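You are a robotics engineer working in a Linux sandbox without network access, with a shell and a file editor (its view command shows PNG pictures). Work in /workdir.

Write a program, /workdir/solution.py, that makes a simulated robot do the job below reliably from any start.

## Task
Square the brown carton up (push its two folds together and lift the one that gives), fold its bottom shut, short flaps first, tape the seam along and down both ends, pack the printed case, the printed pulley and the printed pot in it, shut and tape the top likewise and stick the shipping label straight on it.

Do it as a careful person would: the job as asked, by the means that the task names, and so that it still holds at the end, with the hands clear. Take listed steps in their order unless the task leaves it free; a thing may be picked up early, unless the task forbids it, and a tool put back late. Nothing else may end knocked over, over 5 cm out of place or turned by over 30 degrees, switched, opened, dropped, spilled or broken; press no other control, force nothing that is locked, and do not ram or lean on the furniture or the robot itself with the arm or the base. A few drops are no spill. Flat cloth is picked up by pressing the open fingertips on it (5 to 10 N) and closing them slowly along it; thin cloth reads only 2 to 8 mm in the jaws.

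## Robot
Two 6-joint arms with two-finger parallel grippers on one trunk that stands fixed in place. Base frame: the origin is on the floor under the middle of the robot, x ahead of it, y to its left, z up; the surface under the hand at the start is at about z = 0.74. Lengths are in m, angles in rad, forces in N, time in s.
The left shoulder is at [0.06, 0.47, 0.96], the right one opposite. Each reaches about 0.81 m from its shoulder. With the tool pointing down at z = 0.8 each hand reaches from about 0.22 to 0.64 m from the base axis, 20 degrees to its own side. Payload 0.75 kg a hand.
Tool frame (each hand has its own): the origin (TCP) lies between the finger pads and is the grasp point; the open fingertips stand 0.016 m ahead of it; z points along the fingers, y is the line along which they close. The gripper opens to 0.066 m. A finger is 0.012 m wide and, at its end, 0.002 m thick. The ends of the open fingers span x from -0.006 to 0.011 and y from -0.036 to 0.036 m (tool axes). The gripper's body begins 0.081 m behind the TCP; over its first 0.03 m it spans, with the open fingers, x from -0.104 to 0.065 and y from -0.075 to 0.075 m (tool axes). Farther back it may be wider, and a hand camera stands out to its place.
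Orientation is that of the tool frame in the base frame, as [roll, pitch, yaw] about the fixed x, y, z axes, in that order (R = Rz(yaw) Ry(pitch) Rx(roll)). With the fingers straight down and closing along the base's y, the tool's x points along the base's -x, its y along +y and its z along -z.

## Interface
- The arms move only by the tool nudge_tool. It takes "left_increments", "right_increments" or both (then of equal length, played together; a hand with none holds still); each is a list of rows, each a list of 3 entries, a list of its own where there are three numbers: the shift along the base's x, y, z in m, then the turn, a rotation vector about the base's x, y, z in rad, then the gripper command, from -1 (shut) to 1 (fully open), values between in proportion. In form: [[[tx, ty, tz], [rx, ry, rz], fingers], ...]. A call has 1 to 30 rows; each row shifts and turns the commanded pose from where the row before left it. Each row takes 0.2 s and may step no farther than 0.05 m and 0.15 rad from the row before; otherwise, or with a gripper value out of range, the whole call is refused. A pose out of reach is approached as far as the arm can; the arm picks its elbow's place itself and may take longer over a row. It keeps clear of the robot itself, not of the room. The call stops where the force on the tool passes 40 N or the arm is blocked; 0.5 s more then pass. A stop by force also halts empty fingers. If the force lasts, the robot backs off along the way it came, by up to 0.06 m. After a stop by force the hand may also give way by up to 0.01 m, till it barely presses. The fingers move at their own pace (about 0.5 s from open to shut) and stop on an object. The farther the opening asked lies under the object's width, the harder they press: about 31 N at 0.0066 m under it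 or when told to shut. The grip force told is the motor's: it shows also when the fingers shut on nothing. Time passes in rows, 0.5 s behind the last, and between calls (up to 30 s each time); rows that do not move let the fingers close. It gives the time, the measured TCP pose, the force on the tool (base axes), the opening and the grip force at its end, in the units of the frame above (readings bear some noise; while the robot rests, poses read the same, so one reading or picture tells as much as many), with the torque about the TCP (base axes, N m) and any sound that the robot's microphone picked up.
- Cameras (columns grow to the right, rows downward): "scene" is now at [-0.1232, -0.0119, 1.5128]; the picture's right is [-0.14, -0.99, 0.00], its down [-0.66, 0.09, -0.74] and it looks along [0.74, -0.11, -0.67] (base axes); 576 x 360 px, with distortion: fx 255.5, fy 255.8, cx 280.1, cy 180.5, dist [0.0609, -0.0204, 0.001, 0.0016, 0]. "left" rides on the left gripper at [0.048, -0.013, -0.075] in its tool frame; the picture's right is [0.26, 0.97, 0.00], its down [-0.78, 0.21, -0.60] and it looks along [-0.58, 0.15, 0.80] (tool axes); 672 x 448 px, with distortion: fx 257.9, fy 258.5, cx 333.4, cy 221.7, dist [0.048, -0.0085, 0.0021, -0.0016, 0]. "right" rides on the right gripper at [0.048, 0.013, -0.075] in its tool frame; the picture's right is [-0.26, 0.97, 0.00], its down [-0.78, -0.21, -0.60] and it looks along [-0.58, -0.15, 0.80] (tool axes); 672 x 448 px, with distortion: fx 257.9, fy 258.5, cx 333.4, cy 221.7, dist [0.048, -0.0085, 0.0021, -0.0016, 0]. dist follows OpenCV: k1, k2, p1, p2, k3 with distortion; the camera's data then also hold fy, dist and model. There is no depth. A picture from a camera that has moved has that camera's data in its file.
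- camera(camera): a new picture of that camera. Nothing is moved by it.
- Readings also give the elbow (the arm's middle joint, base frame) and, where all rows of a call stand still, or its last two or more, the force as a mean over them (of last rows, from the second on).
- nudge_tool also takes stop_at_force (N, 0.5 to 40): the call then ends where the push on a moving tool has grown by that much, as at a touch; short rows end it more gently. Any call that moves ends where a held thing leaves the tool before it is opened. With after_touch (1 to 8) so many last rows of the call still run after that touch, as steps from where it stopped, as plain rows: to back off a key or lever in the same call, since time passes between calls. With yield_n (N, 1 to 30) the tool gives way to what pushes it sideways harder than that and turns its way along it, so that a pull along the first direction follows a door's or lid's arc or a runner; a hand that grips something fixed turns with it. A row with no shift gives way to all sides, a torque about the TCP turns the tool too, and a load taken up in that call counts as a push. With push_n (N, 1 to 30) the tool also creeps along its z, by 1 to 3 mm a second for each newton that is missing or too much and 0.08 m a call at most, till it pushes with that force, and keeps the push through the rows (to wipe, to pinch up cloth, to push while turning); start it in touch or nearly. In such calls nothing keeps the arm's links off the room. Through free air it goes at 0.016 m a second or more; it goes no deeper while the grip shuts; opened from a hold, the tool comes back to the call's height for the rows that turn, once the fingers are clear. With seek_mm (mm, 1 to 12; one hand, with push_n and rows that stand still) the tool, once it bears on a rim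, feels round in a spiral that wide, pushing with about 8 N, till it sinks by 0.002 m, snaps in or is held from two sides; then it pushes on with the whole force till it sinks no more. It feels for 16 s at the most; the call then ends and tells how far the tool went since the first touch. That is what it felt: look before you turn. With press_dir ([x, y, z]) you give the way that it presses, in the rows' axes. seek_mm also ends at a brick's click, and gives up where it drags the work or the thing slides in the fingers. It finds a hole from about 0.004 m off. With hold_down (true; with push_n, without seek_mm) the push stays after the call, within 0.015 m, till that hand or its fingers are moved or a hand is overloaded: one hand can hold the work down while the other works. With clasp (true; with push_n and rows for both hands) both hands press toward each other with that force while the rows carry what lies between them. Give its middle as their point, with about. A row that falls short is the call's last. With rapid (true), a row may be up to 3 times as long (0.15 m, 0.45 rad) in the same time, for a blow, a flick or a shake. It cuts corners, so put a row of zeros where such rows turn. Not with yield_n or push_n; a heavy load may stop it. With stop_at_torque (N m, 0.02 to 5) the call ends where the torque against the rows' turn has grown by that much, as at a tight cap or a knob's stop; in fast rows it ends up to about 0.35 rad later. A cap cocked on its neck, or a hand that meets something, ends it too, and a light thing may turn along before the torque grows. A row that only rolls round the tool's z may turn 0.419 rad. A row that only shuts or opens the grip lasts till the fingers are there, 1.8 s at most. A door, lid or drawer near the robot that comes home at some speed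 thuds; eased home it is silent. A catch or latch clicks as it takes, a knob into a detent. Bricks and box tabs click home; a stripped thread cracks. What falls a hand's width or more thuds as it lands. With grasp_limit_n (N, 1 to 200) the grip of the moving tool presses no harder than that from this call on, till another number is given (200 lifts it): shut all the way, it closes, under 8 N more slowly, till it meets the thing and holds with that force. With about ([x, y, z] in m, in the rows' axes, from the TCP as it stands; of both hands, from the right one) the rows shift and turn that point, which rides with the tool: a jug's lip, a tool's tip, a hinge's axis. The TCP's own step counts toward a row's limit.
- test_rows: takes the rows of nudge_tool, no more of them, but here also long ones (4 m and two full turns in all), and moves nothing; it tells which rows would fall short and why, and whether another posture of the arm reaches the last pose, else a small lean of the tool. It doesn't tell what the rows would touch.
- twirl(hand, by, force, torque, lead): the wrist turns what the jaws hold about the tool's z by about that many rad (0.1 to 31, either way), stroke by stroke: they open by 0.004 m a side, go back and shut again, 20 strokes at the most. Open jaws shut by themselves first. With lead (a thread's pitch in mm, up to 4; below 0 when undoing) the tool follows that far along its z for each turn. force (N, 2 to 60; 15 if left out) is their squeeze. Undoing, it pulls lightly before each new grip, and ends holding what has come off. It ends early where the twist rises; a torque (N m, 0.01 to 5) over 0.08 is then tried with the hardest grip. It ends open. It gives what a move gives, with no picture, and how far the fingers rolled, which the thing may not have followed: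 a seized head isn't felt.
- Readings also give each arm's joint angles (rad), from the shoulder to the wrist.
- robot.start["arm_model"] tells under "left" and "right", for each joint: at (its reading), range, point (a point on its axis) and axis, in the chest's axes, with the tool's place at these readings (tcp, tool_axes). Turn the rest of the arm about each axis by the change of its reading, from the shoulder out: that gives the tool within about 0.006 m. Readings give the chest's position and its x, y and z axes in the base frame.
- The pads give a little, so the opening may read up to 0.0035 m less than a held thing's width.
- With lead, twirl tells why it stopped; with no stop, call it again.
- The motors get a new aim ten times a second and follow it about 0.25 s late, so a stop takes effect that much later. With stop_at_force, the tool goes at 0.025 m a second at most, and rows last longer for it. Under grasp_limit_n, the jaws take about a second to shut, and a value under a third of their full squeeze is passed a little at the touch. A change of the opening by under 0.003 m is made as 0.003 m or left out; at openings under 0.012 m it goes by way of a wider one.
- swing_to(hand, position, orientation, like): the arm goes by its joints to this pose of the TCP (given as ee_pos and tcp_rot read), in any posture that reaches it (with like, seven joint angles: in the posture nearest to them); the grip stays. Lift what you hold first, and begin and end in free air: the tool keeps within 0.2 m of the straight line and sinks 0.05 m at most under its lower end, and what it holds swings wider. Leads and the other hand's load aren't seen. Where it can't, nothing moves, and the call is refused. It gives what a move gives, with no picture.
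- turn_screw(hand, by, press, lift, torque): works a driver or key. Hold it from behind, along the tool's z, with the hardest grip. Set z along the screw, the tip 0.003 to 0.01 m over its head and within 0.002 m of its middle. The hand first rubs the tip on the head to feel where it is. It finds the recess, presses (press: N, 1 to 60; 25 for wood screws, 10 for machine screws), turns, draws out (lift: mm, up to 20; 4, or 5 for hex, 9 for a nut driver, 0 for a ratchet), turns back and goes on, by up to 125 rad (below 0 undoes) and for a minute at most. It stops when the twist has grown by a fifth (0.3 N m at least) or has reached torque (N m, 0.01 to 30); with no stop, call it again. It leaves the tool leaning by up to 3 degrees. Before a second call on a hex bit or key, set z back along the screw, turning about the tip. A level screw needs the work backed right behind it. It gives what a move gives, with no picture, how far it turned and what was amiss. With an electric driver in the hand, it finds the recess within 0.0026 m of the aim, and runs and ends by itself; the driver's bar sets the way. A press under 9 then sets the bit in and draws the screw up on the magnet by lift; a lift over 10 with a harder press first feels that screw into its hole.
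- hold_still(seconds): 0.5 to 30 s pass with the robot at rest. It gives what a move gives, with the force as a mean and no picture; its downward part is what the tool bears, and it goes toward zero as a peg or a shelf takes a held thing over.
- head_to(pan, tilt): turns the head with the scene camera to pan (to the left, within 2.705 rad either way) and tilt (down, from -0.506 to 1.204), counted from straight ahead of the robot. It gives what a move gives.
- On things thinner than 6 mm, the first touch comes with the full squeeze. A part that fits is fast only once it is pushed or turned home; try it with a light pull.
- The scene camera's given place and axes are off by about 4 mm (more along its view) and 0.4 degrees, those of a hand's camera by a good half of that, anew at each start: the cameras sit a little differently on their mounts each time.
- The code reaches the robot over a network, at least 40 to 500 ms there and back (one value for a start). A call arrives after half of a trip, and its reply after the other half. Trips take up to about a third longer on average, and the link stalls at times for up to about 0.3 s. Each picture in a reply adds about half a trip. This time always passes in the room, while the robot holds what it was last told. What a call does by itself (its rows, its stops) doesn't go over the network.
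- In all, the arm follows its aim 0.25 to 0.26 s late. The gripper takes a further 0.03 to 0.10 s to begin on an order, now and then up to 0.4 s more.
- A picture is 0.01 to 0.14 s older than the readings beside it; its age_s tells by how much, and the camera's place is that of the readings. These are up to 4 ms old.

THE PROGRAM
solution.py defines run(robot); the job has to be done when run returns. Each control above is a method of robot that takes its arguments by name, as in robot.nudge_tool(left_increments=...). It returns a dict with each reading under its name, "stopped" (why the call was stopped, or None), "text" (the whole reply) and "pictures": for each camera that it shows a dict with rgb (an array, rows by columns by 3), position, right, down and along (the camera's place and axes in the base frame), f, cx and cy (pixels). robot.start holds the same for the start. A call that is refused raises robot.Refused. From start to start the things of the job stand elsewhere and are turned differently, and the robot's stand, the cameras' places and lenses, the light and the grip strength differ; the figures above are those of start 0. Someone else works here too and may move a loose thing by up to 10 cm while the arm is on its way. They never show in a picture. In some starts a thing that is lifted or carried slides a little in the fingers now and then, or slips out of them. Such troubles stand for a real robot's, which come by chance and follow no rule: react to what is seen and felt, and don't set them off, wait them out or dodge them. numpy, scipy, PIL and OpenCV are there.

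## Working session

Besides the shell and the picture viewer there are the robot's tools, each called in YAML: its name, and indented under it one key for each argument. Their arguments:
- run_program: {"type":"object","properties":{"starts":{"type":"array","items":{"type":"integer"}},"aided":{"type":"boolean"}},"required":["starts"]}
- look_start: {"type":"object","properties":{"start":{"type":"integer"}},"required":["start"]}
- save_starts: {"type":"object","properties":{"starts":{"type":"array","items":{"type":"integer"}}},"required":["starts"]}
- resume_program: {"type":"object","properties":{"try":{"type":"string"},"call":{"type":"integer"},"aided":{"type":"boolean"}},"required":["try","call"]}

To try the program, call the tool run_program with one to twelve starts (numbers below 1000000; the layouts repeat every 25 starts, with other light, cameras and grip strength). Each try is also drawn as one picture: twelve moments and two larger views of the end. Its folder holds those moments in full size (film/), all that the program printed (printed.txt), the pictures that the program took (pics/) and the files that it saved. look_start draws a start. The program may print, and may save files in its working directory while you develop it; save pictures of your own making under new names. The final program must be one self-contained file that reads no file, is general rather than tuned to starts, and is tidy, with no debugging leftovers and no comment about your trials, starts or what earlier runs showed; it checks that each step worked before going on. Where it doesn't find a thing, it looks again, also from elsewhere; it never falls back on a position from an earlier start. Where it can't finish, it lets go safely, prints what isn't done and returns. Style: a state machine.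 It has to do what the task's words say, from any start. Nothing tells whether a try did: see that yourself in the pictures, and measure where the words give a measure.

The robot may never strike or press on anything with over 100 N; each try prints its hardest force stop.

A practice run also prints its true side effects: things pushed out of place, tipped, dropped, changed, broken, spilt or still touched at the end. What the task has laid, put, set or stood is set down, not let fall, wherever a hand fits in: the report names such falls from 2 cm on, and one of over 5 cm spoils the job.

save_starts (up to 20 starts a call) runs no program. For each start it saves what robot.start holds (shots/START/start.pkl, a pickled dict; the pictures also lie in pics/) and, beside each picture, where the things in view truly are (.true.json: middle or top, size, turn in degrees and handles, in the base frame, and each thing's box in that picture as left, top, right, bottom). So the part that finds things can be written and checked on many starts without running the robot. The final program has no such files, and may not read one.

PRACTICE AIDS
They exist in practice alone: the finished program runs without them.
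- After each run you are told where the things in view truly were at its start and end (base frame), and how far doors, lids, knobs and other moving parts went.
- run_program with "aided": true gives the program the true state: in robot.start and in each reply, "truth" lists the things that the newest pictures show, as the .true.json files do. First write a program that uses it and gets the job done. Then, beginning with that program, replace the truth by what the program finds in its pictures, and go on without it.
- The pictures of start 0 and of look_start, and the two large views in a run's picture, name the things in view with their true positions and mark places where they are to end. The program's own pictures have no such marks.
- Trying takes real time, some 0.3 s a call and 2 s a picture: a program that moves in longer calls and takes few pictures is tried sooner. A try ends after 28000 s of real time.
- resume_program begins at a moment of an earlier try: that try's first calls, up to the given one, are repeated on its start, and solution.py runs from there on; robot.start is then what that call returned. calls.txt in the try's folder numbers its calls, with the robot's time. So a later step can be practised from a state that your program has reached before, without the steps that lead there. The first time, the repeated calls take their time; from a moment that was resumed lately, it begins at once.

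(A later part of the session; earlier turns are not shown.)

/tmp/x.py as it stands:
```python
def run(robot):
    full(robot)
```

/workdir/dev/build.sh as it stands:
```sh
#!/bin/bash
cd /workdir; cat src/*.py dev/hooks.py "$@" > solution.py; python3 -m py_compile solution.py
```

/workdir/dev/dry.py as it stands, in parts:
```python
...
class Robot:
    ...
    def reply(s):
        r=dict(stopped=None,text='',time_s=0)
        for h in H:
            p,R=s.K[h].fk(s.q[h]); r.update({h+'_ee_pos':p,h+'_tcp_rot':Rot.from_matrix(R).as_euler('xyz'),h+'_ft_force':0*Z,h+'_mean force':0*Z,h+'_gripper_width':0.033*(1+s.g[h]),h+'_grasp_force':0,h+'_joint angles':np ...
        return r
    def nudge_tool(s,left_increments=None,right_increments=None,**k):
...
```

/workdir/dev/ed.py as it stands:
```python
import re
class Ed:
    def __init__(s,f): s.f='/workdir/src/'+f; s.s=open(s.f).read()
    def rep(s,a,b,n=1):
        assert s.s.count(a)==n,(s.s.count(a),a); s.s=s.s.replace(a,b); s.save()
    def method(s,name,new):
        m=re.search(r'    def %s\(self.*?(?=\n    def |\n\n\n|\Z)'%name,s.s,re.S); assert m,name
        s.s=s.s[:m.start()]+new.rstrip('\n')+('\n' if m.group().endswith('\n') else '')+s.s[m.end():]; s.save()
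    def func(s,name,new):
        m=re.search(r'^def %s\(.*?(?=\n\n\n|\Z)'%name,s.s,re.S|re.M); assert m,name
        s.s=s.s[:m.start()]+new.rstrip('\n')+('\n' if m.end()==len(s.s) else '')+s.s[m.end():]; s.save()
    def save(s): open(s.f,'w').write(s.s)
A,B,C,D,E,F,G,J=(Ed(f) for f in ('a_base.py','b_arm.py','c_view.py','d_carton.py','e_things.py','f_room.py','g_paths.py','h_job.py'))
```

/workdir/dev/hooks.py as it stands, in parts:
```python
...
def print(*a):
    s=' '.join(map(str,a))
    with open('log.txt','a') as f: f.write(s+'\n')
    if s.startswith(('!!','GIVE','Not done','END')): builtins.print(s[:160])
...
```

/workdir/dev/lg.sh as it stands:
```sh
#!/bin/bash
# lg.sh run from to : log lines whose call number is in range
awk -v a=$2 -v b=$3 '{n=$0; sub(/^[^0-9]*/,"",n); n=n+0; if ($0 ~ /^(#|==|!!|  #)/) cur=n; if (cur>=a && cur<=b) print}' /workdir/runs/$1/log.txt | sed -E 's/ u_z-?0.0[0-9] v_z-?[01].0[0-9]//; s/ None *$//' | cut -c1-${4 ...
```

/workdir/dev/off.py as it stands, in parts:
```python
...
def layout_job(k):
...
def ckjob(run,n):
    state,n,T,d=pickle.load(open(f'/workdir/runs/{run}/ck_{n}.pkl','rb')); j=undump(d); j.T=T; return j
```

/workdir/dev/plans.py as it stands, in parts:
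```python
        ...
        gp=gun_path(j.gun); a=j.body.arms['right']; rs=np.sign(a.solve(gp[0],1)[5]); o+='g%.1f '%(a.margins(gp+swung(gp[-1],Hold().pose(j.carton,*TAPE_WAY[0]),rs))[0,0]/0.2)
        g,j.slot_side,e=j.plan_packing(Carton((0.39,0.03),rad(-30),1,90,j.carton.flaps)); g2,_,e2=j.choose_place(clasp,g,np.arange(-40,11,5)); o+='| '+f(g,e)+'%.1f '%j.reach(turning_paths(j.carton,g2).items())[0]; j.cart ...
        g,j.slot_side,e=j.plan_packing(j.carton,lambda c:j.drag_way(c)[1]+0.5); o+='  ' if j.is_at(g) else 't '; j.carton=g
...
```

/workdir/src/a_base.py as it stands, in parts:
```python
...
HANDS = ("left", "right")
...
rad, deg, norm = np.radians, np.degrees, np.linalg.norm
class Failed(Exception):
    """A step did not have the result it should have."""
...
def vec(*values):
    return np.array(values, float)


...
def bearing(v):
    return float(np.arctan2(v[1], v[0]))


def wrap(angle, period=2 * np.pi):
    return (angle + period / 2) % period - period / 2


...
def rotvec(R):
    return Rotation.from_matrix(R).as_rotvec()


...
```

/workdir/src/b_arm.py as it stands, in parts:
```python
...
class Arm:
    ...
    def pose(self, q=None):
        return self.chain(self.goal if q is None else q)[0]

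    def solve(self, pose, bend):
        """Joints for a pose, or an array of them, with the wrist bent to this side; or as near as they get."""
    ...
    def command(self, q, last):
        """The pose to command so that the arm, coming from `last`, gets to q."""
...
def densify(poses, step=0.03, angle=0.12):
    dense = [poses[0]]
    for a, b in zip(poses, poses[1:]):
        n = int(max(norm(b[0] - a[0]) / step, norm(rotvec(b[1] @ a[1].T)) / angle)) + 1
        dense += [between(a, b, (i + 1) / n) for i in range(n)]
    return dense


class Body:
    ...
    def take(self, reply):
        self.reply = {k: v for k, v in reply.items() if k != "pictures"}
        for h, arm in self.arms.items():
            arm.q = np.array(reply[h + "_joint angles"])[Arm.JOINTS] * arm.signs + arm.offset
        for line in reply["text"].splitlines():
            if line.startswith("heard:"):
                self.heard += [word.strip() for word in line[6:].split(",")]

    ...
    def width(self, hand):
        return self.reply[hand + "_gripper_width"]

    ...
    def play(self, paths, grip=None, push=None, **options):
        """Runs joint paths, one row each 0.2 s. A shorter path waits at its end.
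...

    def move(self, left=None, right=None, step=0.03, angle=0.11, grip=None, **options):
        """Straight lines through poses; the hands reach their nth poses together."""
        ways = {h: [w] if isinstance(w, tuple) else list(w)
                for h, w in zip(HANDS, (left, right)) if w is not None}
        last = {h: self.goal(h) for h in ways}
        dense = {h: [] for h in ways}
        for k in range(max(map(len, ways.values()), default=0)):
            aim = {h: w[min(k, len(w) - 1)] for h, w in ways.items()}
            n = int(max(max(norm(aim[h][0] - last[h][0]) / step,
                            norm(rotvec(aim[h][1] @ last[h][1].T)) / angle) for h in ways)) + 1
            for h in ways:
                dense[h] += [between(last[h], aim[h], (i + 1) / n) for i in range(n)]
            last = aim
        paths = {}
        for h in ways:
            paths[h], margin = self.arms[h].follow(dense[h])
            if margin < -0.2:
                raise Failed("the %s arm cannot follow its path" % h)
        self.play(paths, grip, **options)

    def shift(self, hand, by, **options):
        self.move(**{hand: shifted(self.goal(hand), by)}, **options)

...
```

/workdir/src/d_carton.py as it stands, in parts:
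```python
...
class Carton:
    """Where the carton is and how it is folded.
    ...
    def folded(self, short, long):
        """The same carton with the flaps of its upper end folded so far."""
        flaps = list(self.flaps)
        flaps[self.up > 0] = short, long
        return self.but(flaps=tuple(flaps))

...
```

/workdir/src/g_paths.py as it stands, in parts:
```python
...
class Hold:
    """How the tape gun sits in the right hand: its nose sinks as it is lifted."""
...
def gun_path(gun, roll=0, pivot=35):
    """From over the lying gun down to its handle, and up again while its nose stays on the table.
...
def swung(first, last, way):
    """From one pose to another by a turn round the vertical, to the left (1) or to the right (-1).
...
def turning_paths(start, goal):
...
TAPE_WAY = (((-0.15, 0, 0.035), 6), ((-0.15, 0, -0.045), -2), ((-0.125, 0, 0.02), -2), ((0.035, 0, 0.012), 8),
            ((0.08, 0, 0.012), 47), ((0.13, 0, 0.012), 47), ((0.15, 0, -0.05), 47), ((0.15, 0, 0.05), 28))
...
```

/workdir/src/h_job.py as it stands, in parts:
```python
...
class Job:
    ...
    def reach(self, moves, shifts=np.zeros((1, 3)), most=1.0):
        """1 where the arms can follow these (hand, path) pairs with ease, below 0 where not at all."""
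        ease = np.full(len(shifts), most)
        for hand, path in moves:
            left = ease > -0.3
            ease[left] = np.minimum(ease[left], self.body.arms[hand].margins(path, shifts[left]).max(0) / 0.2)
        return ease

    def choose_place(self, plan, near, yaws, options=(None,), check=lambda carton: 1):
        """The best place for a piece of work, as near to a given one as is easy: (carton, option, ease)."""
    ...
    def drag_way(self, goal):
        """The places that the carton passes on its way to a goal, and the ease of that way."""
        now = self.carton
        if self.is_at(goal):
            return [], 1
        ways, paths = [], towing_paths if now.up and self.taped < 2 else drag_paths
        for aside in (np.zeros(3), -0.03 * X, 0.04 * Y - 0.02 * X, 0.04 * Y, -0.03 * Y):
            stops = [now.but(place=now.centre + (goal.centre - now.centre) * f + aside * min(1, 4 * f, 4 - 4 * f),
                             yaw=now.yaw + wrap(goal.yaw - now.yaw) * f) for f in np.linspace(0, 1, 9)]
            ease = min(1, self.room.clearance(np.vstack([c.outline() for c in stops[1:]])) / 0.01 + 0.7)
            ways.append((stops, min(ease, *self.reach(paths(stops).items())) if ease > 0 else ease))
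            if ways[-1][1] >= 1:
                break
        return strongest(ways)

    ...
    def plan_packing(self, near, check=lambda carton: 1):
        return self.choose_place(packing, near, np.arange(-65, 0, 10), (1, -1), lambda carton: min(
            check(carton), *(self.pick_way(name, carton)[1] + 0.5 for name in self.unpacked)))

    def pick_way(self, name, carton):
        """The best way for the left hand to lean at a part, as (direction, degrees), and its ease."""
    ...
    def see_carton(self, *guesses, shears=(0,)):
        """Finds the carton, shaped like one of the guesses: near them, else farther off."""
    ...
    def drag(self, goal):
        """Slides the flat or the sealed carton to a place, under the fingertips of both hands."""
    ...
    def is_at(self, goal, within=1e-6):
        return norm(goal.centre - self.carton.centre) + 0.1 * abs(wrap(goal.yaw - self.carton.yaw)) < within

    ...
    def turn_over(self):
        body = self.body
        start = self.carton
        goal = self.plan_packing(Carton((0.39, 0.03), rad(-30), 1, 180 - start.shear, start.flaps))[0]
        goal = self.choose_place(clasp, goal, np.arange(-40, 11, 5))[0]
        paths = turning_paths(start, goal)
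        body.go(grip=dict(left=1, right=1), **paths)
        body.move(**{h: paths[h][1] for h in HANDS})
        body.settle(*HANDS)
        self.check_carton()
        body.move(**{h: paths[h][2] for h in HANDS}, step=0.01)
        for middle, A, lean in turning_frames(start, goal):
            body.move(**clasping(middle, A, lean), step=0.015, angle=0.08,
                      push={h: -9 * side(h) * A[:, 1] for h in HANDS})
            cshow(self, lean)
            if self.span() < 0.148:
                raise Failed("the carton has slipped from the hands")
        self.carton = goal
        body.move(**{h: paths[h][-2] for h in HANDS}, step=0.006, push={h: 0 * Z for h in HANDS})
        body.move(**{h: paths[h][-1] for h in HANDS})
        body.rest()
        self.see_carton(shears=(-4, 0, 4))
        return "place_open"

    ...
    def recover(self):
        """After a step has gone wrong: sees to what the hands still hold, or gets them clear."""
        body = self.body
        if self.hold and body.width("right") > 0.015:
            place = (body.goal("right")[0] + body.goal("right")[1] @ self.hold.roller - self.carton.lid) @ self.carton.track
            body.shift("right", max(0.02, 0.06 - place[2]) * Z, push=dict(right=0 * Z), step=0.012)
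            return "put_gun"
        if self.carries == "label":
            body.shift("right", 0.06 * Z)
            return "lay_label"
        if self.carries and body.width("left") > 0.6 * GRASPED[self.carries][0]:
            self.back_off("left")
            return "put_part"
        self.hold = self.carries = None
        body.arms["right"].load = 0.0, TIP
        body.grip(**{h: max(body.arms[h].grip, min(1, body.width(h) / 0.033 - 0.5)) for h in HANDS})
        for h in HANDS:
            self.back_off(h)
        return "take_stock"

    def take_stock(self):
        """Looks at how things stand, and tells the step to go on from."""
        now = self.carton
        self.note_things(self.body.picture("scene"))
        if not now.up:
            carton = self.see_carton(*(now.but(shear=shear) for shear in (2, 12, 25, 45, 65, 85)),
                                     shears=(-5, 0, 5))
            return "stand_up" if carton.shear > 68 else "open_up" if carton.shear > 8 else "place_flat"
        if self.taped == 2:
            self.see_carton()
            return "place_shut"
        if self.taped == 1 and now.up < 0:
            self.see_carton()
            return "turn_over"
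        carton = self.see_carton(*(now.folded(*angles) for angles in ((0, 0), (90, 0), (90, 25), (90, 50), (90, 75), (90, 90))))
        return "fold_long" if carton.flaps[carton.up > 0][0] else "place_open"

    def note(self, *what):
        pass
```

```bash
cd /workdir && cat > /tmp/t.py <<'E'
exec(open('/workdir/dev/off.py').read())
for k in range(25):
    j=layout_job(k); o=f'{k} '
    for n,(p,y) in j.parts.items():
        d=p-vec(0.06,0.47,0); o+=f'{n[:4]} {p[0]:.2f},{p[1]:.2f} r{norm(d[:2]):.2f} '+(f'a{deg(wrap(y-bearing(d),np.pi)):.0f} ' if n=='case' else '')+'e%.1f | '%j.pick_way(n,Carton((0.9,-0.9),0,1))[1]
    if 'e0' in o or 'e-' in o: print(o)
def why(a,path):
    p,R=map(np.array,zip(*densify(path,0.05,0.2))); out=[]
    for b in (1,-1):
        q=np.unwrap(a.solve((p,R),b),axis=0); T=np.c_[q-a.limits[:,0],a.limits[:,1]-q,10*(0.599-norm(p-R[...,2]*a.hand-a.shoulder,axis=-1)),np.abs(q[:,4])-0.1]
        i,k=np.unravel_index(T.argmin(),T.shape); out.append(f"{T.min():.2f} {(['lo%d'%x for x in range(6)]+['hi%d'%x for x in range(6)]+['far','q5'])[k]}@{i}/{len(q)}")
    return out
j=layout_job(3)
for s,g in (((.38,-.07,-25),(.37,.07,-30)),((.38,-.09,-30),(.35,.03,-30)),((.40,-.07,-25),(.40,.05,-30)),((.39,-.06,-25),(.37,.07,-30)),((.39,-.06,-25),(.37,.07,-20))):
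    S=Carton(s,rad(s[2]),-1).folded(90,90); G_=Carton(g,rad(g[2]),1,90,S.flaps); P=turning_paths(S,G_)
    print(s,g,[(h[0],why(j.body.arms[h],P[h])) for h in HANDS])
for k in (15,17,0):
    j=layout_job(k); gp=gun_path(j.gun); a=j.body.arms['right']; rs=np.sign(a.solve(gp[0],1)[5]); print(k,j.gun,why(a,gp),why(a,swung(gp[-1],Hold().pose(Carton((.39,-.06),rad(-25),-1),*TAPE_WAY[0]),rs)))
E
OMP_NUM_THREADS=1 python3 /tmp/t.py
```

```text
2 case 0.53,0.34 r0.49 a87 e1.0 | pull 0.62,0.30 r0.58 e1.0 | pot 0.70,0.26 r0.68 e0.6 | 
4 case 0.46,0.16 r0.51 a-46 e1.0 | pull 0.56,0.16 r0.58 e1.0 | pot 0.65,0.16 r0.67 e0.7 | 
8 case 0.43,0.18 r0.47 a-12 e0.8 | pull 0.51,0.24 r0.51 e1.0 | pot 0.59,0.29 r0.56 e1.0 | 
9 case 0.41,0.25 r0.42 a19 e0.7 | pull 0.44,0.34 r0.41 e1.0 | pot 0.47,0.42 r0.42 e1.0 | 
12 case 0.42,0.24 r0.43 a-20 e0.8 | pull 0.50,0.29 r0.48 e1.0 | pot 0.58,0.34 r0.54 e1.0 | 
15 case 0.69,0.21 r0.68 a89 e-5.6 | pull 0.61,0.26 r0.59 e1.0 | pot 0.52,0.31 r0.49 e1.0 | 
20 case 0.38,0.25 r0.39 a-1 e0.7 | pull 0.44,0.32 r0.41 e1.0 | pot 0.50,0.39 r0.45 e1.0 | 
(0.38, -0.07, -25) (0.37, 0.07, -30) [('l', ['0.25 hi1@4/35', '-2.86 hi5@30/35']), ('r', ['0.08 hi3@30/35', '-2.74 lo5@31/35'])]
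(0.38, -0.09, -30) (0.35, 0.03, -30) [('l', ['0.13 hi1@4/36', '-2.86 hi5@31/36']), ('r', ['0.09 hi3@30/35', '-2.76 lo5@31/35'])]
(0.4, -0.07, -25) (0.4, 0.05, -30) [('l', ['0.20 hi1@4/35', '-2.75 hi5@30/35']), ('r', ['0.20 hi3@30/35', '-2.71 lo5@31/35'])]
(0.39, -0.06, -25) (0.37, 0.07, -30) [('l', ['0.24 hi1@4/35', '-2.86 hi5@30/35']), ('r', ['0.08 hi3@30/35', '-2.74 lo5@31/35'])]
(0.39, -0.06, -25) (0.37, 0.07, -20) [('l', ['0.15 hi5@30/35', '-2.99 hi5@30/35']), ('r', ['0.43 hi3@30/35', '-2.62 lo5@31/35'])]
15 (array([ 0.55, -0.38,  0.77]), np.float64(0.0)) ['-0.01 hi4@13/14', '-0.37 lo4@13/14'] ['-0.12 hi4@3/16', '-0.49 lo4@3/16']
17 (array([ 0.56, -0.38,  0.77]), 0.16319709328626117) ['-0.08 hi4@13/14', '-0.45 lo4@13/14'] ['-0.10 hi4@2/31', '-0.93 lo5@30/31']
0 (array([ 0.48, -0.49,  0.77]), 0.045592395726085644) ['0.06 hi5@11/14', '-0.17 lo4@13/14'] ['0.07 hi5@0/31', '-0.93 lo5@30/31']
```

```bash
cd /workdir && cat > /tmp/e.py <<'E'
exec(open('/workdir/dev/ed.py').read())
B.method("play",'''    def play(self, paths, grip=None, push=None, again=2):
        """Runs joint paths, one row each 0.2 s. A shorter path waits at its end.

        Meanwhile the hands' pushes change evenly to those given.
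        """
        for h, value in (grip or {}).items():
            self.arms[h].grip = value
            paths.setdefault(h, [self.arms[h].goal])
        for h in push or {}:
            paths.setdefault(h, [self.arms[h].goal] * 4)
        count = max(len(path) for path in paths.values())
        paths = {h: np.array(path)[np.minimum(np.arange(count), len(path) - 1)] for h, path in paths.items()}
        rows = {h: [] for h in paths}
        for i in range(count):
            steps = {}
            for h, path in paths.items():
                arm = self.arms[h]
                arm.push = arm.push + ((push or {}).get(h, arm.push) - arm.push) / (count - i)
                aim = arm.command(path[i], arm.goal)
                steps[h] = aim[0] - arm.sent[0], rotvec(aim[1] @ arm.sent[1].T)
                arm.goal, arm.sent = path[i], aim
            n = int(max(max(norm(d) / 0.049, norm(a) / 0.148) for d, a in steps.values())) + 1
            for h, (d, a) in steps.items():
                rows[h] += [[(d / n).tolist(), (a / n).tolist(), float(self.arms[h].grip)]] * n
        for i in range(0, len(rows[h]), 30):
            self.take(self.robot.nudge_tool(**{h + "_increments": r[i:i + 30] for h, r in rows.items()}))
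            if self.reply["stopped"] or "out of reach" in self.reply["text"]:
                return self.resume(paths, again)

    def resume(self, paths, again):
        """After a stop. In a stretched arm mere friction can read as a large force; such an arm goes on slowly."""
        arms, why = {h: self.arms[h] for h in paths}, self.reply["stopped"] or "out of reach"
        push = {h: arm.push for h, arm in arms.items()}
        for arm in arms.values():
            arm.goal, arm.sent = arm.q, arm.pose(arm.q - arm.offset)
            arm.way, arm.push = np.zeros(6), np.zeros(3)
        if not again or not any(h in why and arm.q[2] < 1.25 for h, arm in arms.items()):
            raise Failed("an arm was stopped: " + why)
        done = sum(norm(paths[h] - arm.q, axis=1) for h, arm in arms.items()).argmin()
        self.play({h: np.vstack([np.linspace(a, b, 4)[1:] for a, b in zip([arm.q, *paths[h][done:]], paths[h][done:])])
                   for h, arm in arms.items()}, push=push, again=again - 1)
''')
B.rep("def move(self, left=None, right=None, step=0.03, angle=0.11, grip=None, **options):","def move(self, left=None, right=None, step=0.03, angle=0.11, grip=None, push=None):")
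B.rep("self.play(paths, grip, **options)","self.play(paths, grip, push)")
J.rep("ways, paths = [], towing_paths if now.up and self.taped < 2 else drag_paths","ways, paths = [], towing_paths if now.up and self.taped <= (now.up > 0) else drag_paths")
J.rep('''        start = self.carton
        goal = self.plan_packing(Carton((0.39, 0.03), rad(-30), 1, 180 - start.shear, start.flaps))[0]
        goal = self.choose_place(clasp, goal, np.arange(-40, 11, 5))[0]
''','''        start = self.choose_place(clasp, self.carton, np.arange(-40, 11, 5), check=lambda c: self.drag_way(c)[1] + 0.5)[0]
        self.note("goal", start)
        if not self.is_at(start):
            self.drag(start)
            return "turn_over"
        goal = self.plan_packing(Carton((0.39, 0.03), rad(-30), 1, 180 - start.shear, start.flaps))[0]
        goal = self.choose_place(clasp, goal, np.arange(-40, 11, 5),
                                 check=lambda c: min(self.reach(turning_paths(start, c).items())))[0]
        self.note("goal", goal)
''')
J.rep('''            body.shift("right", max(0.02, 0.06 - place[2]) * Z, push=dict(right=0 * Z), step=0.012)
''','''            body.shift("right", max(0.005, 0.04 - place[2]) * Z, push=dict(right=0 * Z), step=0.012)
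''')
J.rep('''        carton = self.see_carton(*(now.folded(*angles) for angles in ((0, 0), (90, 0), (90, 25), (90, 50), (90, 75), (90, 90))))
''','''        carton = self.see_carton(*(now.folded(*angles) for angles in (
            (0, 0), (90, 0), (90, 25), (90, 50), (90, 75), (90, 90))), shears=(-8, 0, 8))
''')
E
python3 /tmp/e.py; sed -i "s/g2,_,e2=j.choose_place(clasp,g,np.arange(-40,11,5))/g2,_,e2=j.choose_place(clasp,g,np.arange(-40,11,5),check=lambda c:min(j.reach(turning_paths(j.carton,c).items())))/" dev/plans.py; export OMP_NUM_THREADS=1; (python3 dev/plans.py 3 4 10 > /tmp/p1 2>&1 &); python3 dev/plans.py 18 22 24 > /tmp/p2 2>&1; sleep 5; cat /tmp/p1 /tmp/p2; dev/build.sh /tmp/x.py
```

```text
 3   45,-7,-108:0.7   | 38,-7,-25:1.0    0.3 g0.7 | 37,7,-30:1.0     1.0 t | t 43,-9,-25:1.0    g0.7 | d 42,-8,-40:1.0    1.0 4s
 4   41,-14,-106:0.6  | 38,-9,-30:0.7    0.4 g0.3 | 35,3,-30:1.0     0.7 t |   35,2,-25:0.3     g0.3 | d 41,-1,-30:1.0    1.0 6s
10 d 45,-11,-98:0.1   | 40,-7,-25:0.9    0.8 g0.3 | 40,5,-30:1.0     1.0 t | t 43,-9,-25:1.0    g0.3 | d 50,-1,-30:1.0    1.0 12s
18 d 41,-4,-98:1.0    | 39,-6,-25:1.0    1.0 g0.8 | 37,7,-30:1.0     1.0   | t 41,-7,-25:0.8    g1.0 | d 46,0,-30:1.0     1.0 4s
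22 d 44,-10,-101:0.2  | 39,-6,-25:1.0    0.7 g0.3 | 38,7,-30:1.0     1.0   | t 43,-8,-25:1.0    g0.3 | d 42,-7,-40:1.0    1.0 11s
24 d 41,-20,-95:0.5   | 40,-8,-25:0.9    0.5 g1.2 | 40,4,-35:1.0     0.9 t | t 45,-9,-30:1.0    g1.2 |   45,-9,-30:1.0    1.0 12s
```

run_program:
  starts: [1,2,4,5,6,7]
  aided: true

```text
start 1: the program ran to its end; ended at 514 s after 302 calls; force stops 0; side effects: pc gun on the floor; carton back bottom is still touched; carton front bottom is still touched; picture: runs/108_start1/film.png
truly, at the start (base frame, m): brown carton middle [0.452, -0.015, 0.742], turned -88.0 degrees; printed case middle [0.542, 0.395, 0.763], turned -153.0 degrees; brown carton inside top [0.407, -0.016, 0.818], turned -88.0 degrees; printed pulley middle [0.576, 0.306, 0.764], turned -159.0 degrees; printed pot middle [0.609, 0.218, 0.769], turned -159.0 degrees; shipping label middle [0.654, -0.294, 0.815], turned -97.0 degrees; brown carton back bottom flap middle [0.368, -0.168, 0.751], turned to 0.0 degrees (shut 90.0, open 0.0); brown carton back wall middle [0.457, -0.165, 0.751], turned to 178.0 degrees (shut 90.0, open 0.0); brown carton front bottom flap middle [0.363, -0.018, 0.742], turned to 0.0 degrees (shut 90.0, open 0.0); brown carton left bottom flap middle [0.366, 0.017, 0.748], turned to 0.0 degrees (shut 90.0, open 0.0); brown carton left wall middle [0.451, 0.02, 0.748], turned to 2.0 degrees (shut 90.0, open 0.0); parts board middle [0.576, 0.306, 0.744], turned -159.0 degrees; brown carton back top flap middle [0.546, -0.162, 0.751], turned to 0.0 degrees (shut 90.0, open 0.0); brown carton left top flap middle [0.535, 0.023, 0.748], turned to 0.0 degrees (shut 90.0, open 0.0); brown carton front top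 flap middle [0.541, -0.012, 0.742], turned to 0.0 degrees (shut 90.0, open 0.0)
truly, at the end (base frame, m): brown carton middle [0.383, -0.136, 0.866], turned -27.0 degrees; printed case middle [0.542, 0.395, 0.763], turned -153.0 degrees; brown carton inside top [0.417, -0.068, 0.911], turned -27.0 degrees; printed pulley middle [0.576, 0.306, 0.764], turned -159.0 degrees; printed pot middle [0.609, 0.218, 0.769], turned -159.0 degrees; shipping label middle [0.654, -0.294, 0.815], turned -97.0 degrees; brown carton left bottom flap middle [0.354, -0.037, 0.913], turned to 90.5 degrees (shut 90.0, open 0.0); brown carton left wall middle [0.32, -0.019, 0.866], turned to 87.4 degrees (shut 90.0, open 0.0); brown carton front bottom flap middle [0.4, -0.102, 0.917], turned to 90.3 degrees (shut 90.0, open 0.0); brown carton back bottom flap middle [0.44, -0.036, 0.917], turned to 90.3 degrees (shut 90.0, open 0.0); brown carton back wall middle [0.458, -0.002, 0.866], turned to 92.6 degrees (shut 90.0, open 0.0); brown carton left top flap middle [0.32, -0.019, 0.781], turned to -0.0 degrees (shut 90.0, open 0.0); brown carton front top flap middle [0.384, -0.134, 0.778], turned to 3.6 degrees (shut 90.0, open 0.0); label feeder middle [0.68, -0.297, 0.777], turned -97.0 degrees; parts board middle [0.576, 0.306, 0.744], turned -159.0 degrees
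truly, parts that move: brown carton back bottom flap turns from 90 (shut) to 0 (open) degrees: 0 at the start, -6.1 to 90.4 on the way, 90.3 at the end; brown carton back wall turns from 90 (shut) to 0 (open) degrees: 178 at the start, 45 to 178 on the way, 92.6 at the end; brown carton front bottom flap turns from 90 (shut) to 0 (open) degrees: 0 at the start, -4.1 to 90.4 on the way, 90.3 at the end; brown carton left bottom flap turns from 90 (shut) to 0 (open) degrees: 0 at the start, 0 to 172 on the way, 90.5 at the end; brown carton left wall turns from 90 (shut) to 0 (open) degrees: 2 at the start, 2 to 135 on the way, 87.4 at the end; brown carton back top flap turns from 90 (shut) to 0 (open) degrees: 0 at the start, 0 to 4.9 on the way, 1.3 at the end; brown carton left top flap turns from 90 (shut) to 0 (open) degrees: 0 at the start, 0 to 0 on the way, -0 at the end; brown carton front top flap turns from 90 (shut) to 0 (open) degrees: 0 at the start, -1.1 to 3.6 on the way, 3.6 at the end
!! FAILED 182 put_gun an arm was stopped: stopped in row 30 (right hand): the held thing left the tool; the commanded pose is now the measured one
!! FAILED 213 take_gun the tape gun is not under the hand
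!! FAILED 242 take_gun the tape gun is not under the hand
!! FAILED 271 take_gun the tape gun is not under the hand
!! FAILED 302 take_gun the tape gun is not under the hand
GIVE UP recover
END None

start 2: the program ran to its end; ended at 351 s after 207 calls; force stops 7, the hardest at 47 N; side effects: carton back bottom is still touched; carton front bottom is still touched; picture: runs/108_start2/film.png
truly, at the start (base frame, m): brown carton middle [0.49, 0.021, 0.742], turned -107.0 degrees; printed case middle [0.532, 0.338, 0.763], turned -109.0 degrees; brown carton inside top [0.448, 0.034, 0.818], turned -107.0 degrees; printed pulley middle [0.618, 0.297, 0.764], turned -115.0 degrees; printed pot middle [0.704, 0.256, 0.769], turned -115.0 degrees; shipping label middle [0.664, -0.221, 0.815], turned -66.0 degrees; brown carton back bottom flap middle [0.361, -0.096, 0.751], turned to 0.0 degrees (shut 90.0, open 0.0); brown carton back wall middle [0.446, -0.122, 0.751], turned to 178.0 degrees (shut 90.0, open 0.0); brown carton front bottom flap middle [0.405, 0.047, 0.742], turned to 0.0 degrees (shut 90.0, open 0.0); brown carton left bottom flap middle [0.42, 0.08, 0.748], turned to 0.0 degrees (shut 90.0, open 0.0); brown carton back top flap middle [0.53, -0.149, 0.751], turned to 0.0 degrees (shut 90.0, open 0.0); parts board middle [0.618, 0.297, 0.744], turned -115.0 degrees; brown carton left wall middle [0.501, 0.054, 0.748], turned to 2.0 degrees (shut 90.0, open 0.0); brown carton front top flap middle [0.575, -0.005, 0.742], turned to 0.0 degrees (shut 90.0, open 0.0); brown carton left top flap middle [0.582, 0.029, 0.748], turned to 0.0 degrees (shut 90.0, open 0.0); red tape gun middle [0.465, -0.415, 0.769], turned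 0.0 degrees
truly, at the end (base frame, m): brown carton middle [0.592, 0.027, 0.846], turned 8.0 degrees; printed case middle [0.532, 0.338, 0.763], turned -109.0 degrees; printed pulley middle [0.618, 0.297, 0.764], turned -115.0 degrees; printed pot middle [0.704, 0.256, 0.769], turned -115.0 degrees; shipping label middle [0.664, -0.221, 0.815], turned -66.0 degrees; brown carton back bottom flap middle [0.58, 0.115, 0.996], turned to 6.0 degrees (shut 90.0, open 0.0); brown carton left bottom flap middle [0.51, 0.053, 0.939], turned to 63.4 degrees (shut 90.0, open 0.0); brown carton front bottom flap middle [0.597, -0.013, 0.925], turned to 4.6 degrees (shut 90.0, open 0.0); brown carton left wall middle [0.472, 0.079, 0.883], turned to 89.8 degrees (shut 90.0, open 0.0); brown carton back wall middle [0.574, 0.16, 0.92], turned to 90.2 degrees (shut 90.0, open 0.0); brown carton right bottom flap middle [0.663, 0.074, 0.938], turned to 64.9 degrees (shut 90.0, open 0.0); brown carton left top flap middle [0.466, 0.119, 0.808], turned to -1.2 degrees (shut 90.0, open 0.0); brown carton front top flap middle [0.585, 0.073, 0.771], turned to 8.3 degrees (shut 90.0, open 0.0); brown carton back top flap middle [0.569, 0.2, 0.84], turned to 4.3 degrees (shut 90.0, open 0.0); brown carton right wall middle [0.694, 0.108, 0.883], turned to 89.8 degrees (shut 90.0, open 0.0); brown carton right top flap middle [0.688, 0.148, 0.808], turned to 1.2 degrees (shut 90.0, open 0.0)
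truly, parts that move: brown carton back bottom flap turns from 90 (shut) to 0 (open) degrees: 0 at the start, -24.9 to 6.3 on the way, 6 at the end; brown carton back wall turns from 90 (shut) to 0 (open) degrees: 178 at the start, 45 to 178 on the way, 90.2 at the end; brown carton front bottom flap turns from 90 (shut) to 0 (open) degrees: 0 at the start, -33.3 to 6.3 on the way, 4.6 at the end; brown carton left bottom flap turns from 90 (shut) to 0 (open) degrees: 0 at the start, -1.5 to 122.5 on the way, 63.4 at the end; brown carton back top flap turns from 90 (shut) to 0 (open) degrees: 0 at the start, -2.1 to 13.3 on the way, 4.3 at the end; brown carton left wall turns from 90 (shut) to 0 (open) degrees: 2 at the start, 2 to 135 on the way, 89.8 at the end; brown carton front top flap turns from 90 (shut) to 0 (open) degrees: 0 at the start, -7.1 to 8.3 on the way, 8.3 at the end; brown carton left top flap turns from 90 (shut) to 0 (open) degrees: 0 at the start, -1.2 to 0 on the way, -1.2 at the end
!! FAILED 127 fold_long an arm was stopped: stopped in row 4 (left hand): the force on the tool passed its limit at 47 N (the readings are from after the stop);
!! FAILED 144 fold_long an arm was stopped: stopped in row 4 (left hand): the force on the tool passed its limit at 44 N (the readings are from after the stop);
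!! FAILED 162 fold_long an arm was stopped: stopped in row 5 (left hand): the force on the tool passed its limit at 45 N (the readings are from after the stop);
!! FAILED 180 fold_long an arm was stopped: stopped in row 5 (left hand): the force on the tool passed its limit at 43 N (the readings are from after the stop);
!! FAILED 207 fold_long an arm was stopped: stopped in row 6 (left hand): the force on the tool passed its limit at 44 N (the readings are from after the stop);
GIVE UP recover
END None

start 4: the program ran to its end; ended at 972 s after 562 calls; force stops 0; side effects: none; picture: runs/108_start4/film.png
truly, at the start (base frame, m): brown carton middle [0.431, -0.067, 0.742], turned -106.0 degrees; printed case middle [0.461, 0.16, 0.763], turned -84.0 degrees; brown carton inside top [0.388, -0.055, 0.818], turned -106.0 degrees; printed pulley middle [0.556, 0.16, 0.764], turned -90.0 degrees; printed pot middle [0.651, 0.16, 0.769], turned -90.0 degrees; shipping label middle [0.61, -0.289, 0.815], turned -94.0 degrees; brown carton back wall middle [0.39, -0.211, 0.751], turned to 178.0 degrees (shut 90.0, open 0.0); brown carton back bottom flap middle [0.305, -0.187, 0.751], turned to 0.0 degrees (shut 90.0, open 0.0); brown carton back top flap middle [0.476, -0.235, 0.751], turned to 0.0 degrees (shut 90.0, open 0.0); brown carton left bottom flap middle [0.358, -0.01, 0.748], turned to 0.0 degrees (shut 90.0, open 0.0); brown carton front bottom flap middle [0.345, -0.043, 0.742], turned to 0.0 degrees (shut 90.0, open 0.0); brown carton left wall middle [0.44, -0.033, 0.748], turned to 2.0 degrees (shut 90.0, open 0.0); brown carton front top flap middle [0.516, -0.091, 0.742], turned to 0.0 degrees (shut 90.0, open 0.0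); brown carton left top flap middle [0.522, -0.056, 0.748], turned to 0.0 degrees (shut 90.0, open 0.0); parts board middle [0.556, 0.16, 0.744], turned -90.0 degrees; label feeder middle [0.636, -0.291, 0.777], turned -94.0 degrees
truly, at the end (base frame, m): brown carton middle [0.36, -0.081, 0.792], turned 150.0 degrees; shipping label middle [0.368, -0.026, 0.845], turned -119.0 degrees; red tape gun middle [0.474, -0.472, 0.769], turned 7.0 degrees
truly, parts that move: brown carton back wall turns from 90 (shut) to 0 (open) degrees: 178 at the start, 45 to 178 on the way, 92.4 at the end; brown carton back bottom flap turns from 90 (shut) to 0 (open) degrees: 0 at the start, -9.2 to 90.4 on the way, 90.1 at the end; brown carton back top flap turns from 90 (shut) to 0 (open) degrees: 0 at the start, -0.8 to 90.4 on the way, 90.3 at the end; brown carton left bottom flap turns from 90 (shut) to 0 (open) degrees: 0 at the start, 0 to 172 on the way, 89.7 at the end; brown carton front bottom flap turns from 90 (shut) to 0 (open) degrees: 0 at the start, -3.8 to 90.4 on the way, 90.1 at the end; brown carton left wall turns from 90 (shut) to 0 (open) degrees: 2 at the start, 2 to 135 on the way, 87.6 at the end; brown carton front top flap turns from 90 (shut) to 0 (open) degrees: 0 at the start, -1.5 to 90.4 on the way, 90.4 at the end; brown carton left top flap turns from 90 (shut) to 0 (open) degrees: 0 at the start, 0 to 172 on the way, 92.9 at the end
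!! FAILED 376 aim_gun the tape gun's roller is not where it should be
END None

start 5: the program ran to its end; ended at 241 s after 123 calls; force stops 1, the hardest at 42 N; side effects: none; picture: runs/108_start5/film.png
truly, at the start (base frame, m): brown carton middle [0.377, 0.071, 0.742], turned -113.0 degrees; printed case middle [0.564, 0.456, 0.763], turned 137.0 degrees; brown carton inside top [0.335, 0.088, 0.818], turned -113.0 degrees; printed pulley middle [0.493, 0.394, 0.764], turned 131.0 degrees; printed pot middle [0.422, 0.331, 0.769], turned 131.0 degrees; shipping label middle [0.565, -0.132, 0.815], turned -97.0 degrees; brown carton back wall middle [0.318, -0.067, 0.751], turned to 178.0 degrees (shut 90.0, open 0.0); brown carton left wall middle [0.39, 0.103, 0.748], turned to 2.0 degrees (shut 90.0, open 0.0); brown carton back top flap middle [0.4, -0.102, 0.751], turned to 0.0 degrees (shut 90.0, open 0.0); brown carton back bottom flap middle [0.237, -0.033, 0.751], turned to 0.0 degrees (shut 90.0, open 0.0); brown carton front top flap middle [0.458, 0.036, 0.742], turned to 0.0 degrees (shut 90.0, open 0.0); brown carton front bottom flap middle [0.295, 0.105, 0.742], turned to 0.0 degrees (shut 90.0, open 0.0); brown carton left top flap middle [0.469, 0.07, 0.748], turned to 0.0 degrees (shut 90.0, open 0.0); brown carton left bottom flap middle [0.312, 0.136, 0.748], turned to 0.0 degrees (shut 90.0, open 0.0); label feeder middle [0.591, -0.136, 0.777], turned -97.0 degrees; parts board middle [0.493, 0.394, 0.744], turned 131.0 degrees
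truly, at the end (base frame, m): brown carton middle [0.364, -0.117, 0.866], turned -6.0 degrees; printed case middle [0.564, 0.456, 0.763], turned 137.0 degrees; brown carton inside top [0.373, -0.041, 0.911], turned -6.0 degrees; printed pulley middle [0.493, 0.394, 0.764], turned 131.0 degrees; printed pot middle [0.422, 0.331, 0.769], turned 131.0 degrees; shipping label middle [0.565, -0.132, 0.815], turned -97.0 degrees; brown carton front bottom flap middle [0.364, -0.116, 0.955], turned to 1.4 degrees (shut 90.0, open 0.0); parts board middle [0.493, 0.394, 0.744], turned 131.0 degrees; red tape gun middle [0.454, -0.332, 0.769], turned 19.0 degrees
truly, parts that move: brown carton back wall turns from 90 (shut) to 0 (open) degrees: 178 at the start, 45 to 178 on the way, 122.2 at the end; brown carton left wall turns from 90 (shut) to 0 (open) degrees: 2 at the start, 2 to 135 on the way, 57.8 at the end; brown carton back top flap turns from 90 (shut) to 0 (open) degrees: 0 at the start, -23.6 to 0 on the way, -7.4 at the end; brown carton back bottom flap turns from 90 (shut) to 0 (open) degrees: 0 at the start, -5.1 to 4.3 on the way, 3.2 at the end; brown carton front top flap turns from 90 (shut) to 0 (open) degrees: 0 at the start, 0 to 1.5 on the way, 1.2 at the end; brown carton front bottom flap turns from 90 (shut) to 0 (open) degrees: 0 at the start, 0 to 2.2 on the way, 1.4 at the end; brown carton left top flap turns from 90 (shut) to 0 (open) degrees: 0 at the start, -1.2 to 0 on the way, -1.2 at the end; brown carton left bottom flap turns from 90 (shut) to 0 (open) degrees: 0 at the start, -0.9 to 0 on the way, -0.9 at the end
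!! FAILED 82 stand_up an arm was stopped: out of reach
!! FAILED 96 place_flat an arm was stopped: stopped in row 2 (left hand): the force on the tool passed its limit at 42 N (the readings are from after the stop);
!! FAILED 105 open_up the left arm cannot reach there
!! FAILED 114 place_flat there is no place for the carton within reach
!! FAILED 123 place_flat there is no place for the carton within reach
GIVE UP recover
END None

start 6: the program ran to its end; ended at 528 s after 300 calls; force stops 0; side effects: carton is still touched; carton back is still touched; picture: runs/108_start6/film.png
truly, at the start (base frame, m): brown carton middle [0.372, -0.018, 0.742], turned 6.0 degrees; printed case middle [0.364, 0.386, 0.763], turned -105.0 degrees; brown carton inside top [0.377, -0.062, 0.818], turned 6.0 degrees; printed pulley middle [0.452, 0.352, 0.764], turned -111.0 degrees; printed pot middle [0.541, 0.318, 0.769], turned -111.0 degrees; shipping label middle [0.616, -0.233, 0.815], turned -81.0 degrees; brown carton left bottom flap middle [0.346, -0.106, 0.748], turned to 0.0 degrees (shut 90.0, open 0.0); brown carton left wall middle [0.337, -0.021, 0.748], turned to 2.0 degrees (shut 90.0, open 0.0); brown carton front bottom flap middle [0.381, -0.106, 0.742], turned to 0.0 degrees (shut 90.0, open 0.0); brown carton left top flap middle [0.329, 0.064, 0.748], turned to 0.0 degrees (shut 90.0, open 0.0); brown carton front top flap middle [0.364, 0.071, 0.742], turned to 0.0 degrees (shut 90.0, open 0.0); brown carton back bottom flap middle [0.53, -0.091, 0.751], turned to 0.0 degrees (shut 90.0, open 0.0); brown carton back wall middle [0.521, -0.003, 0.751], turned to 178.0 degrees (shut 90.0, open 0.0); parts board middle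 [0.452, 0.352, 0.744], turned -111.0 degrees; brown carton back top flap middle [0.513, 0.086, 0.751], turned to 0.0 degrees (shut 90.0, open 0.0); label feeder middle [0.642, -0.228, 0.777], turned -81.0 degrees
truly, at the end (base frame, m): brown carton middle [0.338, -0.159, 0.866], turned -16.0 degrees; printed case middle [0.364, 0.386, 0.763], turned -105.0 degrees; brown carton inside top [0.36, -0.085, 0.911], turned -16.0 degrees; printed pulley middle [0.452, 0.352, 0.764], turned -111.0 degrees; printed pot middle [0.541, 0.318, 0.769], turned -111.0 degrees; shipping label middle [0.616, -0.233, 0.815], turned -81.0 degrees; brown carton back wall middle [0.387, -0.013, 0.866], turned to 92.6 degrees (shut 90.0, open 0.0); brown carton front top flap middle [0.338, -0.159, 0.778], turned to 0.0 degrees (shut 90.0, open 0.0); brown carton back bottom flap middle [0.376, -0.05, 0.917], turned to 90.1 degrees (shut 90.0, open 0.0); brown carton front bottom flap middle [0.349, -0.122, 0.917], turned to 90.2 degrees (shut 90.0, open 0.0); brown carton left bottom flap middle [0.291, -0.067, 0.913], turned to 91.0 degrees (shut 90.0, open 0.0); brown carton left wall middle [0.255, -0.055, 0.866], turned to 87.4 degrees (shut 90.0, open 0.0); brown carton left top flap middle [0.255, -0.055, 0.782], turned to 0.0 degrees (shut 90.0, open 0.0); label feeder middle [0.642, -0.229, 0.777], turned -81.0 degrees; red tape gun middle [0.483, -0.473, 0.769], turned 16.0 degrees; parts board middle [0.452, 0.352, 0.744], turned -111.0 degrees
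truly, parts that move: brown carton left bottom flap turns from 90 (shut) to 0 (open) degrees: 0 at the start, -0.8 to 172 on the way, 91 at the end; brown carton left wall turns from 90 (shut) to 0 (open) degrees: 2 at the start, 2 to 135 on the way, 87.4 at the end; brown carton front bottom flap turns from 90 (shut) to 0 (open) degrees: 0 at the start, -9.3 to 90.4 on the way, 90.2 at the end; brown carton left top flap turns from 90 (shut) to 0 (open) degrees: 0 at the start, 0 to 0 on the way, 0 at the end; brown carton front top flap turns from 90 (shut) to 0 (open) degrees: 0 at the start, -2.1 to 4.3 on the way, 0 at the end; brown carton back bottom flap turns from 90 (shut) to 0 (open) degrees: 0 at the start, -9.5 to 90.4 on the way, 90.1 at the end; brown carton back wall turns from 90 (shut) to 0 (open) degrees: 178 at the start, 45 to 178 on the way, 92.6 at the end; brown carton back top flap turns from 90 (shut) to 0 (open) degrees: 0 at the start, -0.2 to 5.7 on the way, 1.7 at the end
!! FAILED 232 turn_over the carton has slipped from the hands
!! FAILED 250 turn_over the carton has slipped from the hands
!! FAILED 267 turn_over the carton has slipped from the hands
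!! FAILED 282 turn_over the carton has slipped from the hands
!! FAILED 300 turn_over the carton has slipped from the hands
GIVE UP recover
END None

start 7: the program ran to its end; ended at 974 s after 526 calls; force stops 4, the hardest at 44 N; side effects: carton front top is still touched; carton back top is still touched; printed pulley was let fall 3 cm into its place; printed pot was let fall 4 cm into its place; picture: runs/108_start7/film.png
truly, at the start (base frame, m): printed case middle [0.617, 0.389, 0.763], turned 178.0 degrees; brown carton inside top [0.419, -0.081, 0.818], turned -96.0 degrees; printed pulley middle [0.604, 0.295, 0.764], turned 172.0 degrees; printed pot middle [0.591, 0.201, 0.769], turned 172.0 degrees; shipping label middle [0.611, -0.298, 0.815], turned -94.0 degrees; brown carton left bottom flap middle [0.383, -0.042, 0.748], turned to 0.0 degrees (shut 90.0, open 0.0); brown carton front bottom flap middle [0.375, -0.076, 0.742], turned to 0.0 degrees (shut 90.0, open 0.0); brown carton back bottom flap middle [0.358, -0.225, 0.751], turned to 0.0 degrees (shut 90.0, open 0.0); brown carton left wall middle [0.467, -0.051, 0.748], turned to 2.0 degrees (shut 90.0, open 0.0); brown carton back wall middle [0.446, -0.235, 0.751], turned to 178.0 degrees (shut 90.0, open 0.0); brown carton left top flap middle [0.552, -0.061, 0.748], turned to 0.0 degrees (shut 90.0, open 0.0); brown carton front top flap middle [0.552, -0.096, 0.742], turned to 0.0 degrees (shut 90.0, open 0.0); brown carton back top flap middle [0.535, -0.245, 0.751], turned to 0.0 degrees (shut 90.0, open 0.0)
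truly, at the end (base frame, m): brown carton middle [0.441, -0.224, 0.798], turned 155.0 degrees; printed case middle [0.483, -0.124, 0.76], turned -110.0 degrees; printed pulley middle [0.422, -0.166, 0.766], turned 73.0 degrees; printed pot middle [0.467, -0.196, 0.768], turned 65.0 degrees; shipping label middle [0.611, -0.298, 0.815], turned -94.0 degrees; brown carton front top flap middle [0.442, -0.219, 0.886], turned to 3.9 degrees (shut 90.0, open 0.0); brown carton back top flap middle [0.501, -0.08, 0.882], turned to 1.1 degrees (shut 90.0, open 0.0); brown carton back wall middle [0.502, -0.082, 0.793], turned to 92.0 degrees (shut 90.0, open 0.0); brown carton right top flap middle [0.395, -0.114, 0.868], turned to 45.7 degrees (shut 90.0, open 0.0); brown carton right wall middle [0.37, -0.106, 0.794], turned to 88.0 degrees (shut 90.0, open 0.0); brown carton back bottom flap middle [0.485, -0.119, 0.744], turned to 90.0 degrees (shut 90.0, open 0.0); brown carton right bottom flap middle [0.405, -0.122, 0.748], turned to 89.8 degrees (shut 90.0, open 0.0); brown carton left top flap middle [0.538, -0.184, 0.84], turned to 94.8 degrees (shut 90.0, open 0.0); brown carton front bottom flap middle [0.457, -0.191, 0.746], turned to 90.1 degrees (shut 90.0, open 0.0); brown carton left bottom flap middle [0.537, -0.187, 0.75], turned to 89.8 degrees (shut 90.0, open 0.0); brown carton left wall middle [0.573, -0.2, 0.797], turned to 88.0 degrees (shut 90.0, open 0.0)
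truly, parts that move: brown carton left bottom flap turns from 90 (shut) to 0 (open) degrees: 0 at the start, 0 to 172 on the way, 89.8 at the end; brown carton front bottom flap turns from 90 (shut) to 0 (open) degrees: 0 at the start, -9.2 to 90.5 on the way, 90.1 at the end; brown carton back bottom flap turns from 90 (shut) to 0 (open) degrees: 0 at the start, -9.7 to 90.5 on the way, 90 at the end; brown carton left wall turns from 90 (shut) to 0 (open) degrees: 2 at the start, 2 to 135 on the way, 88 at the end; brown carton back wall turns from 90 (shut) to 0 (open) degrees: 178 at the start, 45 to 178 on the way, 92 at the end; brown carton left top flap turns from 90 (shut) to 0 (open) degrees: 0 at the start, 0 to 172 on the way, 94.8 at the end; brown carton front top flap turns from 90 (shut) to 0 (open) degrees: 0 at the start, -1.3 to 6.2 on the way, 3.9 at the end; brown carton back top flap turns from 90 (shut) to 0 (open) degrees: 0 at the start, 0 to 3.4 on the way, 1.1 at the end
!! FAILED 128 take_gun an arm was stopped: stopped in row 1 (right hand): the held thing left the tool; the commanded pose is now the measured one
!! FAILED 208 tape_second_half the right arm cannot follow its path
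!! FAILED 487 fold_long an arm was stopped: stopped in row 3 (left hand): the force on the tool passed its limit at 40 N (the readings are from after the stop);
!! FAILED 505 fold_long an arm was stopped: stopped in row 5 (left hand): the force on the tool passed its limit at 44 N (the readings are from after the stop);
!! FAILED 526 fold_long an arm was stopped: stopped in row 5 (right hand): the force on the tool passed its limit at 40 N (the readings are from after the stop)
GIVE UP recover
END None
```

```bash
cd /workdir; dev/lg.sh 108_start1 116 128 130 | sed -E 's/ T:.*//' | head -12; dev/lg.sh 108_start1 174 183 130 | sed -E 's/ T:.*//'; echo; dev/lg.sh 108_start7 118 150 130 | sed -E 's/ T:.*//' | head -24; cat > /tmp/t.py <<'E'
exec(open('/workdir/dev/off.py').read())
for run,n in (('108_start1',182),('108_start7',128)):
    j=ckjob(run,n); a=j.body.arms['right']; print(a.pose(a.q), j.body.width('right'))
E
OMP_NUM_THREADS=1 python3 /tmp/t.py
```

```text
#117 gun [-1 -1  0] -1.21 [0.487, -0.476, 0.769] -1
#119 gun width 0.0238
== #128 t=228 aim_gun
  #174>> heard: snap, rip, snap
#174 [126 -30] at[109   3 -22] lack[-14  -1 -10] st0 true[127  -9 -33] lean43 side-5 yaw-14 piv34 snap rip snap
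#175 [126 -44] at[109  13 -22] lack[-16  -8 -24] st0 true[126  -9 -33] lean45 side-6 yaw-15 piv32
#176 [144 -44] at[130  -5 -59] lack[ -7  -5 -15] st0 true[151 -19 -68] lean41 side-2 yaw-10 piv35
#178 off goal[144   0  52] read[143   2  55] true[168  -9  47] lean23 side1 yaw-9 piv37 C[-1  7]y-0
== #178 t=287 put_gun
  #182>> heard: thud
!! FAILED 182 put_gun an arm was stopped: stopped in row 30 (right hand): the held thing left the tool; the commanded pose is now 
== #182 t=301 recover
  #183>> heard: thud

#120 gun [11 -5  0] 18.7 [0.503, -0.512, 0.769] 20
#124 gun [-1  0  0] 18.6 [0.503, -0.512, 0.769] 20
#126 gun width 0.0218
!! FAILED 128 take_gun an arm was stopped: stopped in row 1 (right hand): the held thing left the tool; the commanded pose is now 
== #128 t=259 recover
== #135 t=276 take_stock
#136 feeder [ 608 -306  815] 1.63
#137 see C[395 -59]y-26s86 0.579 
== #137 t=276 fold_long
#143 check [0 0 0] 0.23 0.597 
#145 far l:lag[ 2 -1  0] F[-4 12  0] r:lag[ 0  0 -1] F[-4 -6  0] 
#146 far l:lag[-5 -2  1] F[-1 -6 17] r:lag[0 1 0] F[-4 -6  0] 
#149 near l:lag[-6 -2  1] F[ 4 -5 17] r:lag[-1  3 -1] F[-7 -8 -1] 
#150 near l:lag[-5 -1  1] F[-2 -2 12] r:lag[-3  2  1] F[ 6  8 19] 
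(array([ 0.46, -0.35,  1.17]), array([[-0.69,  0.5 ,  0.52],
       [ 0.32,  0.86, -0.4 ],
       [-0.65, -0.12, -0.75]])) 0.0
(array([ 0.45, -0.55,  0.81]), array([[ 0.95,  0.33, -0.  ],
       [ 0.33, -0.95,  0.01],
       [ 0.  , -0.01, -1.  ]])) 0.0
```

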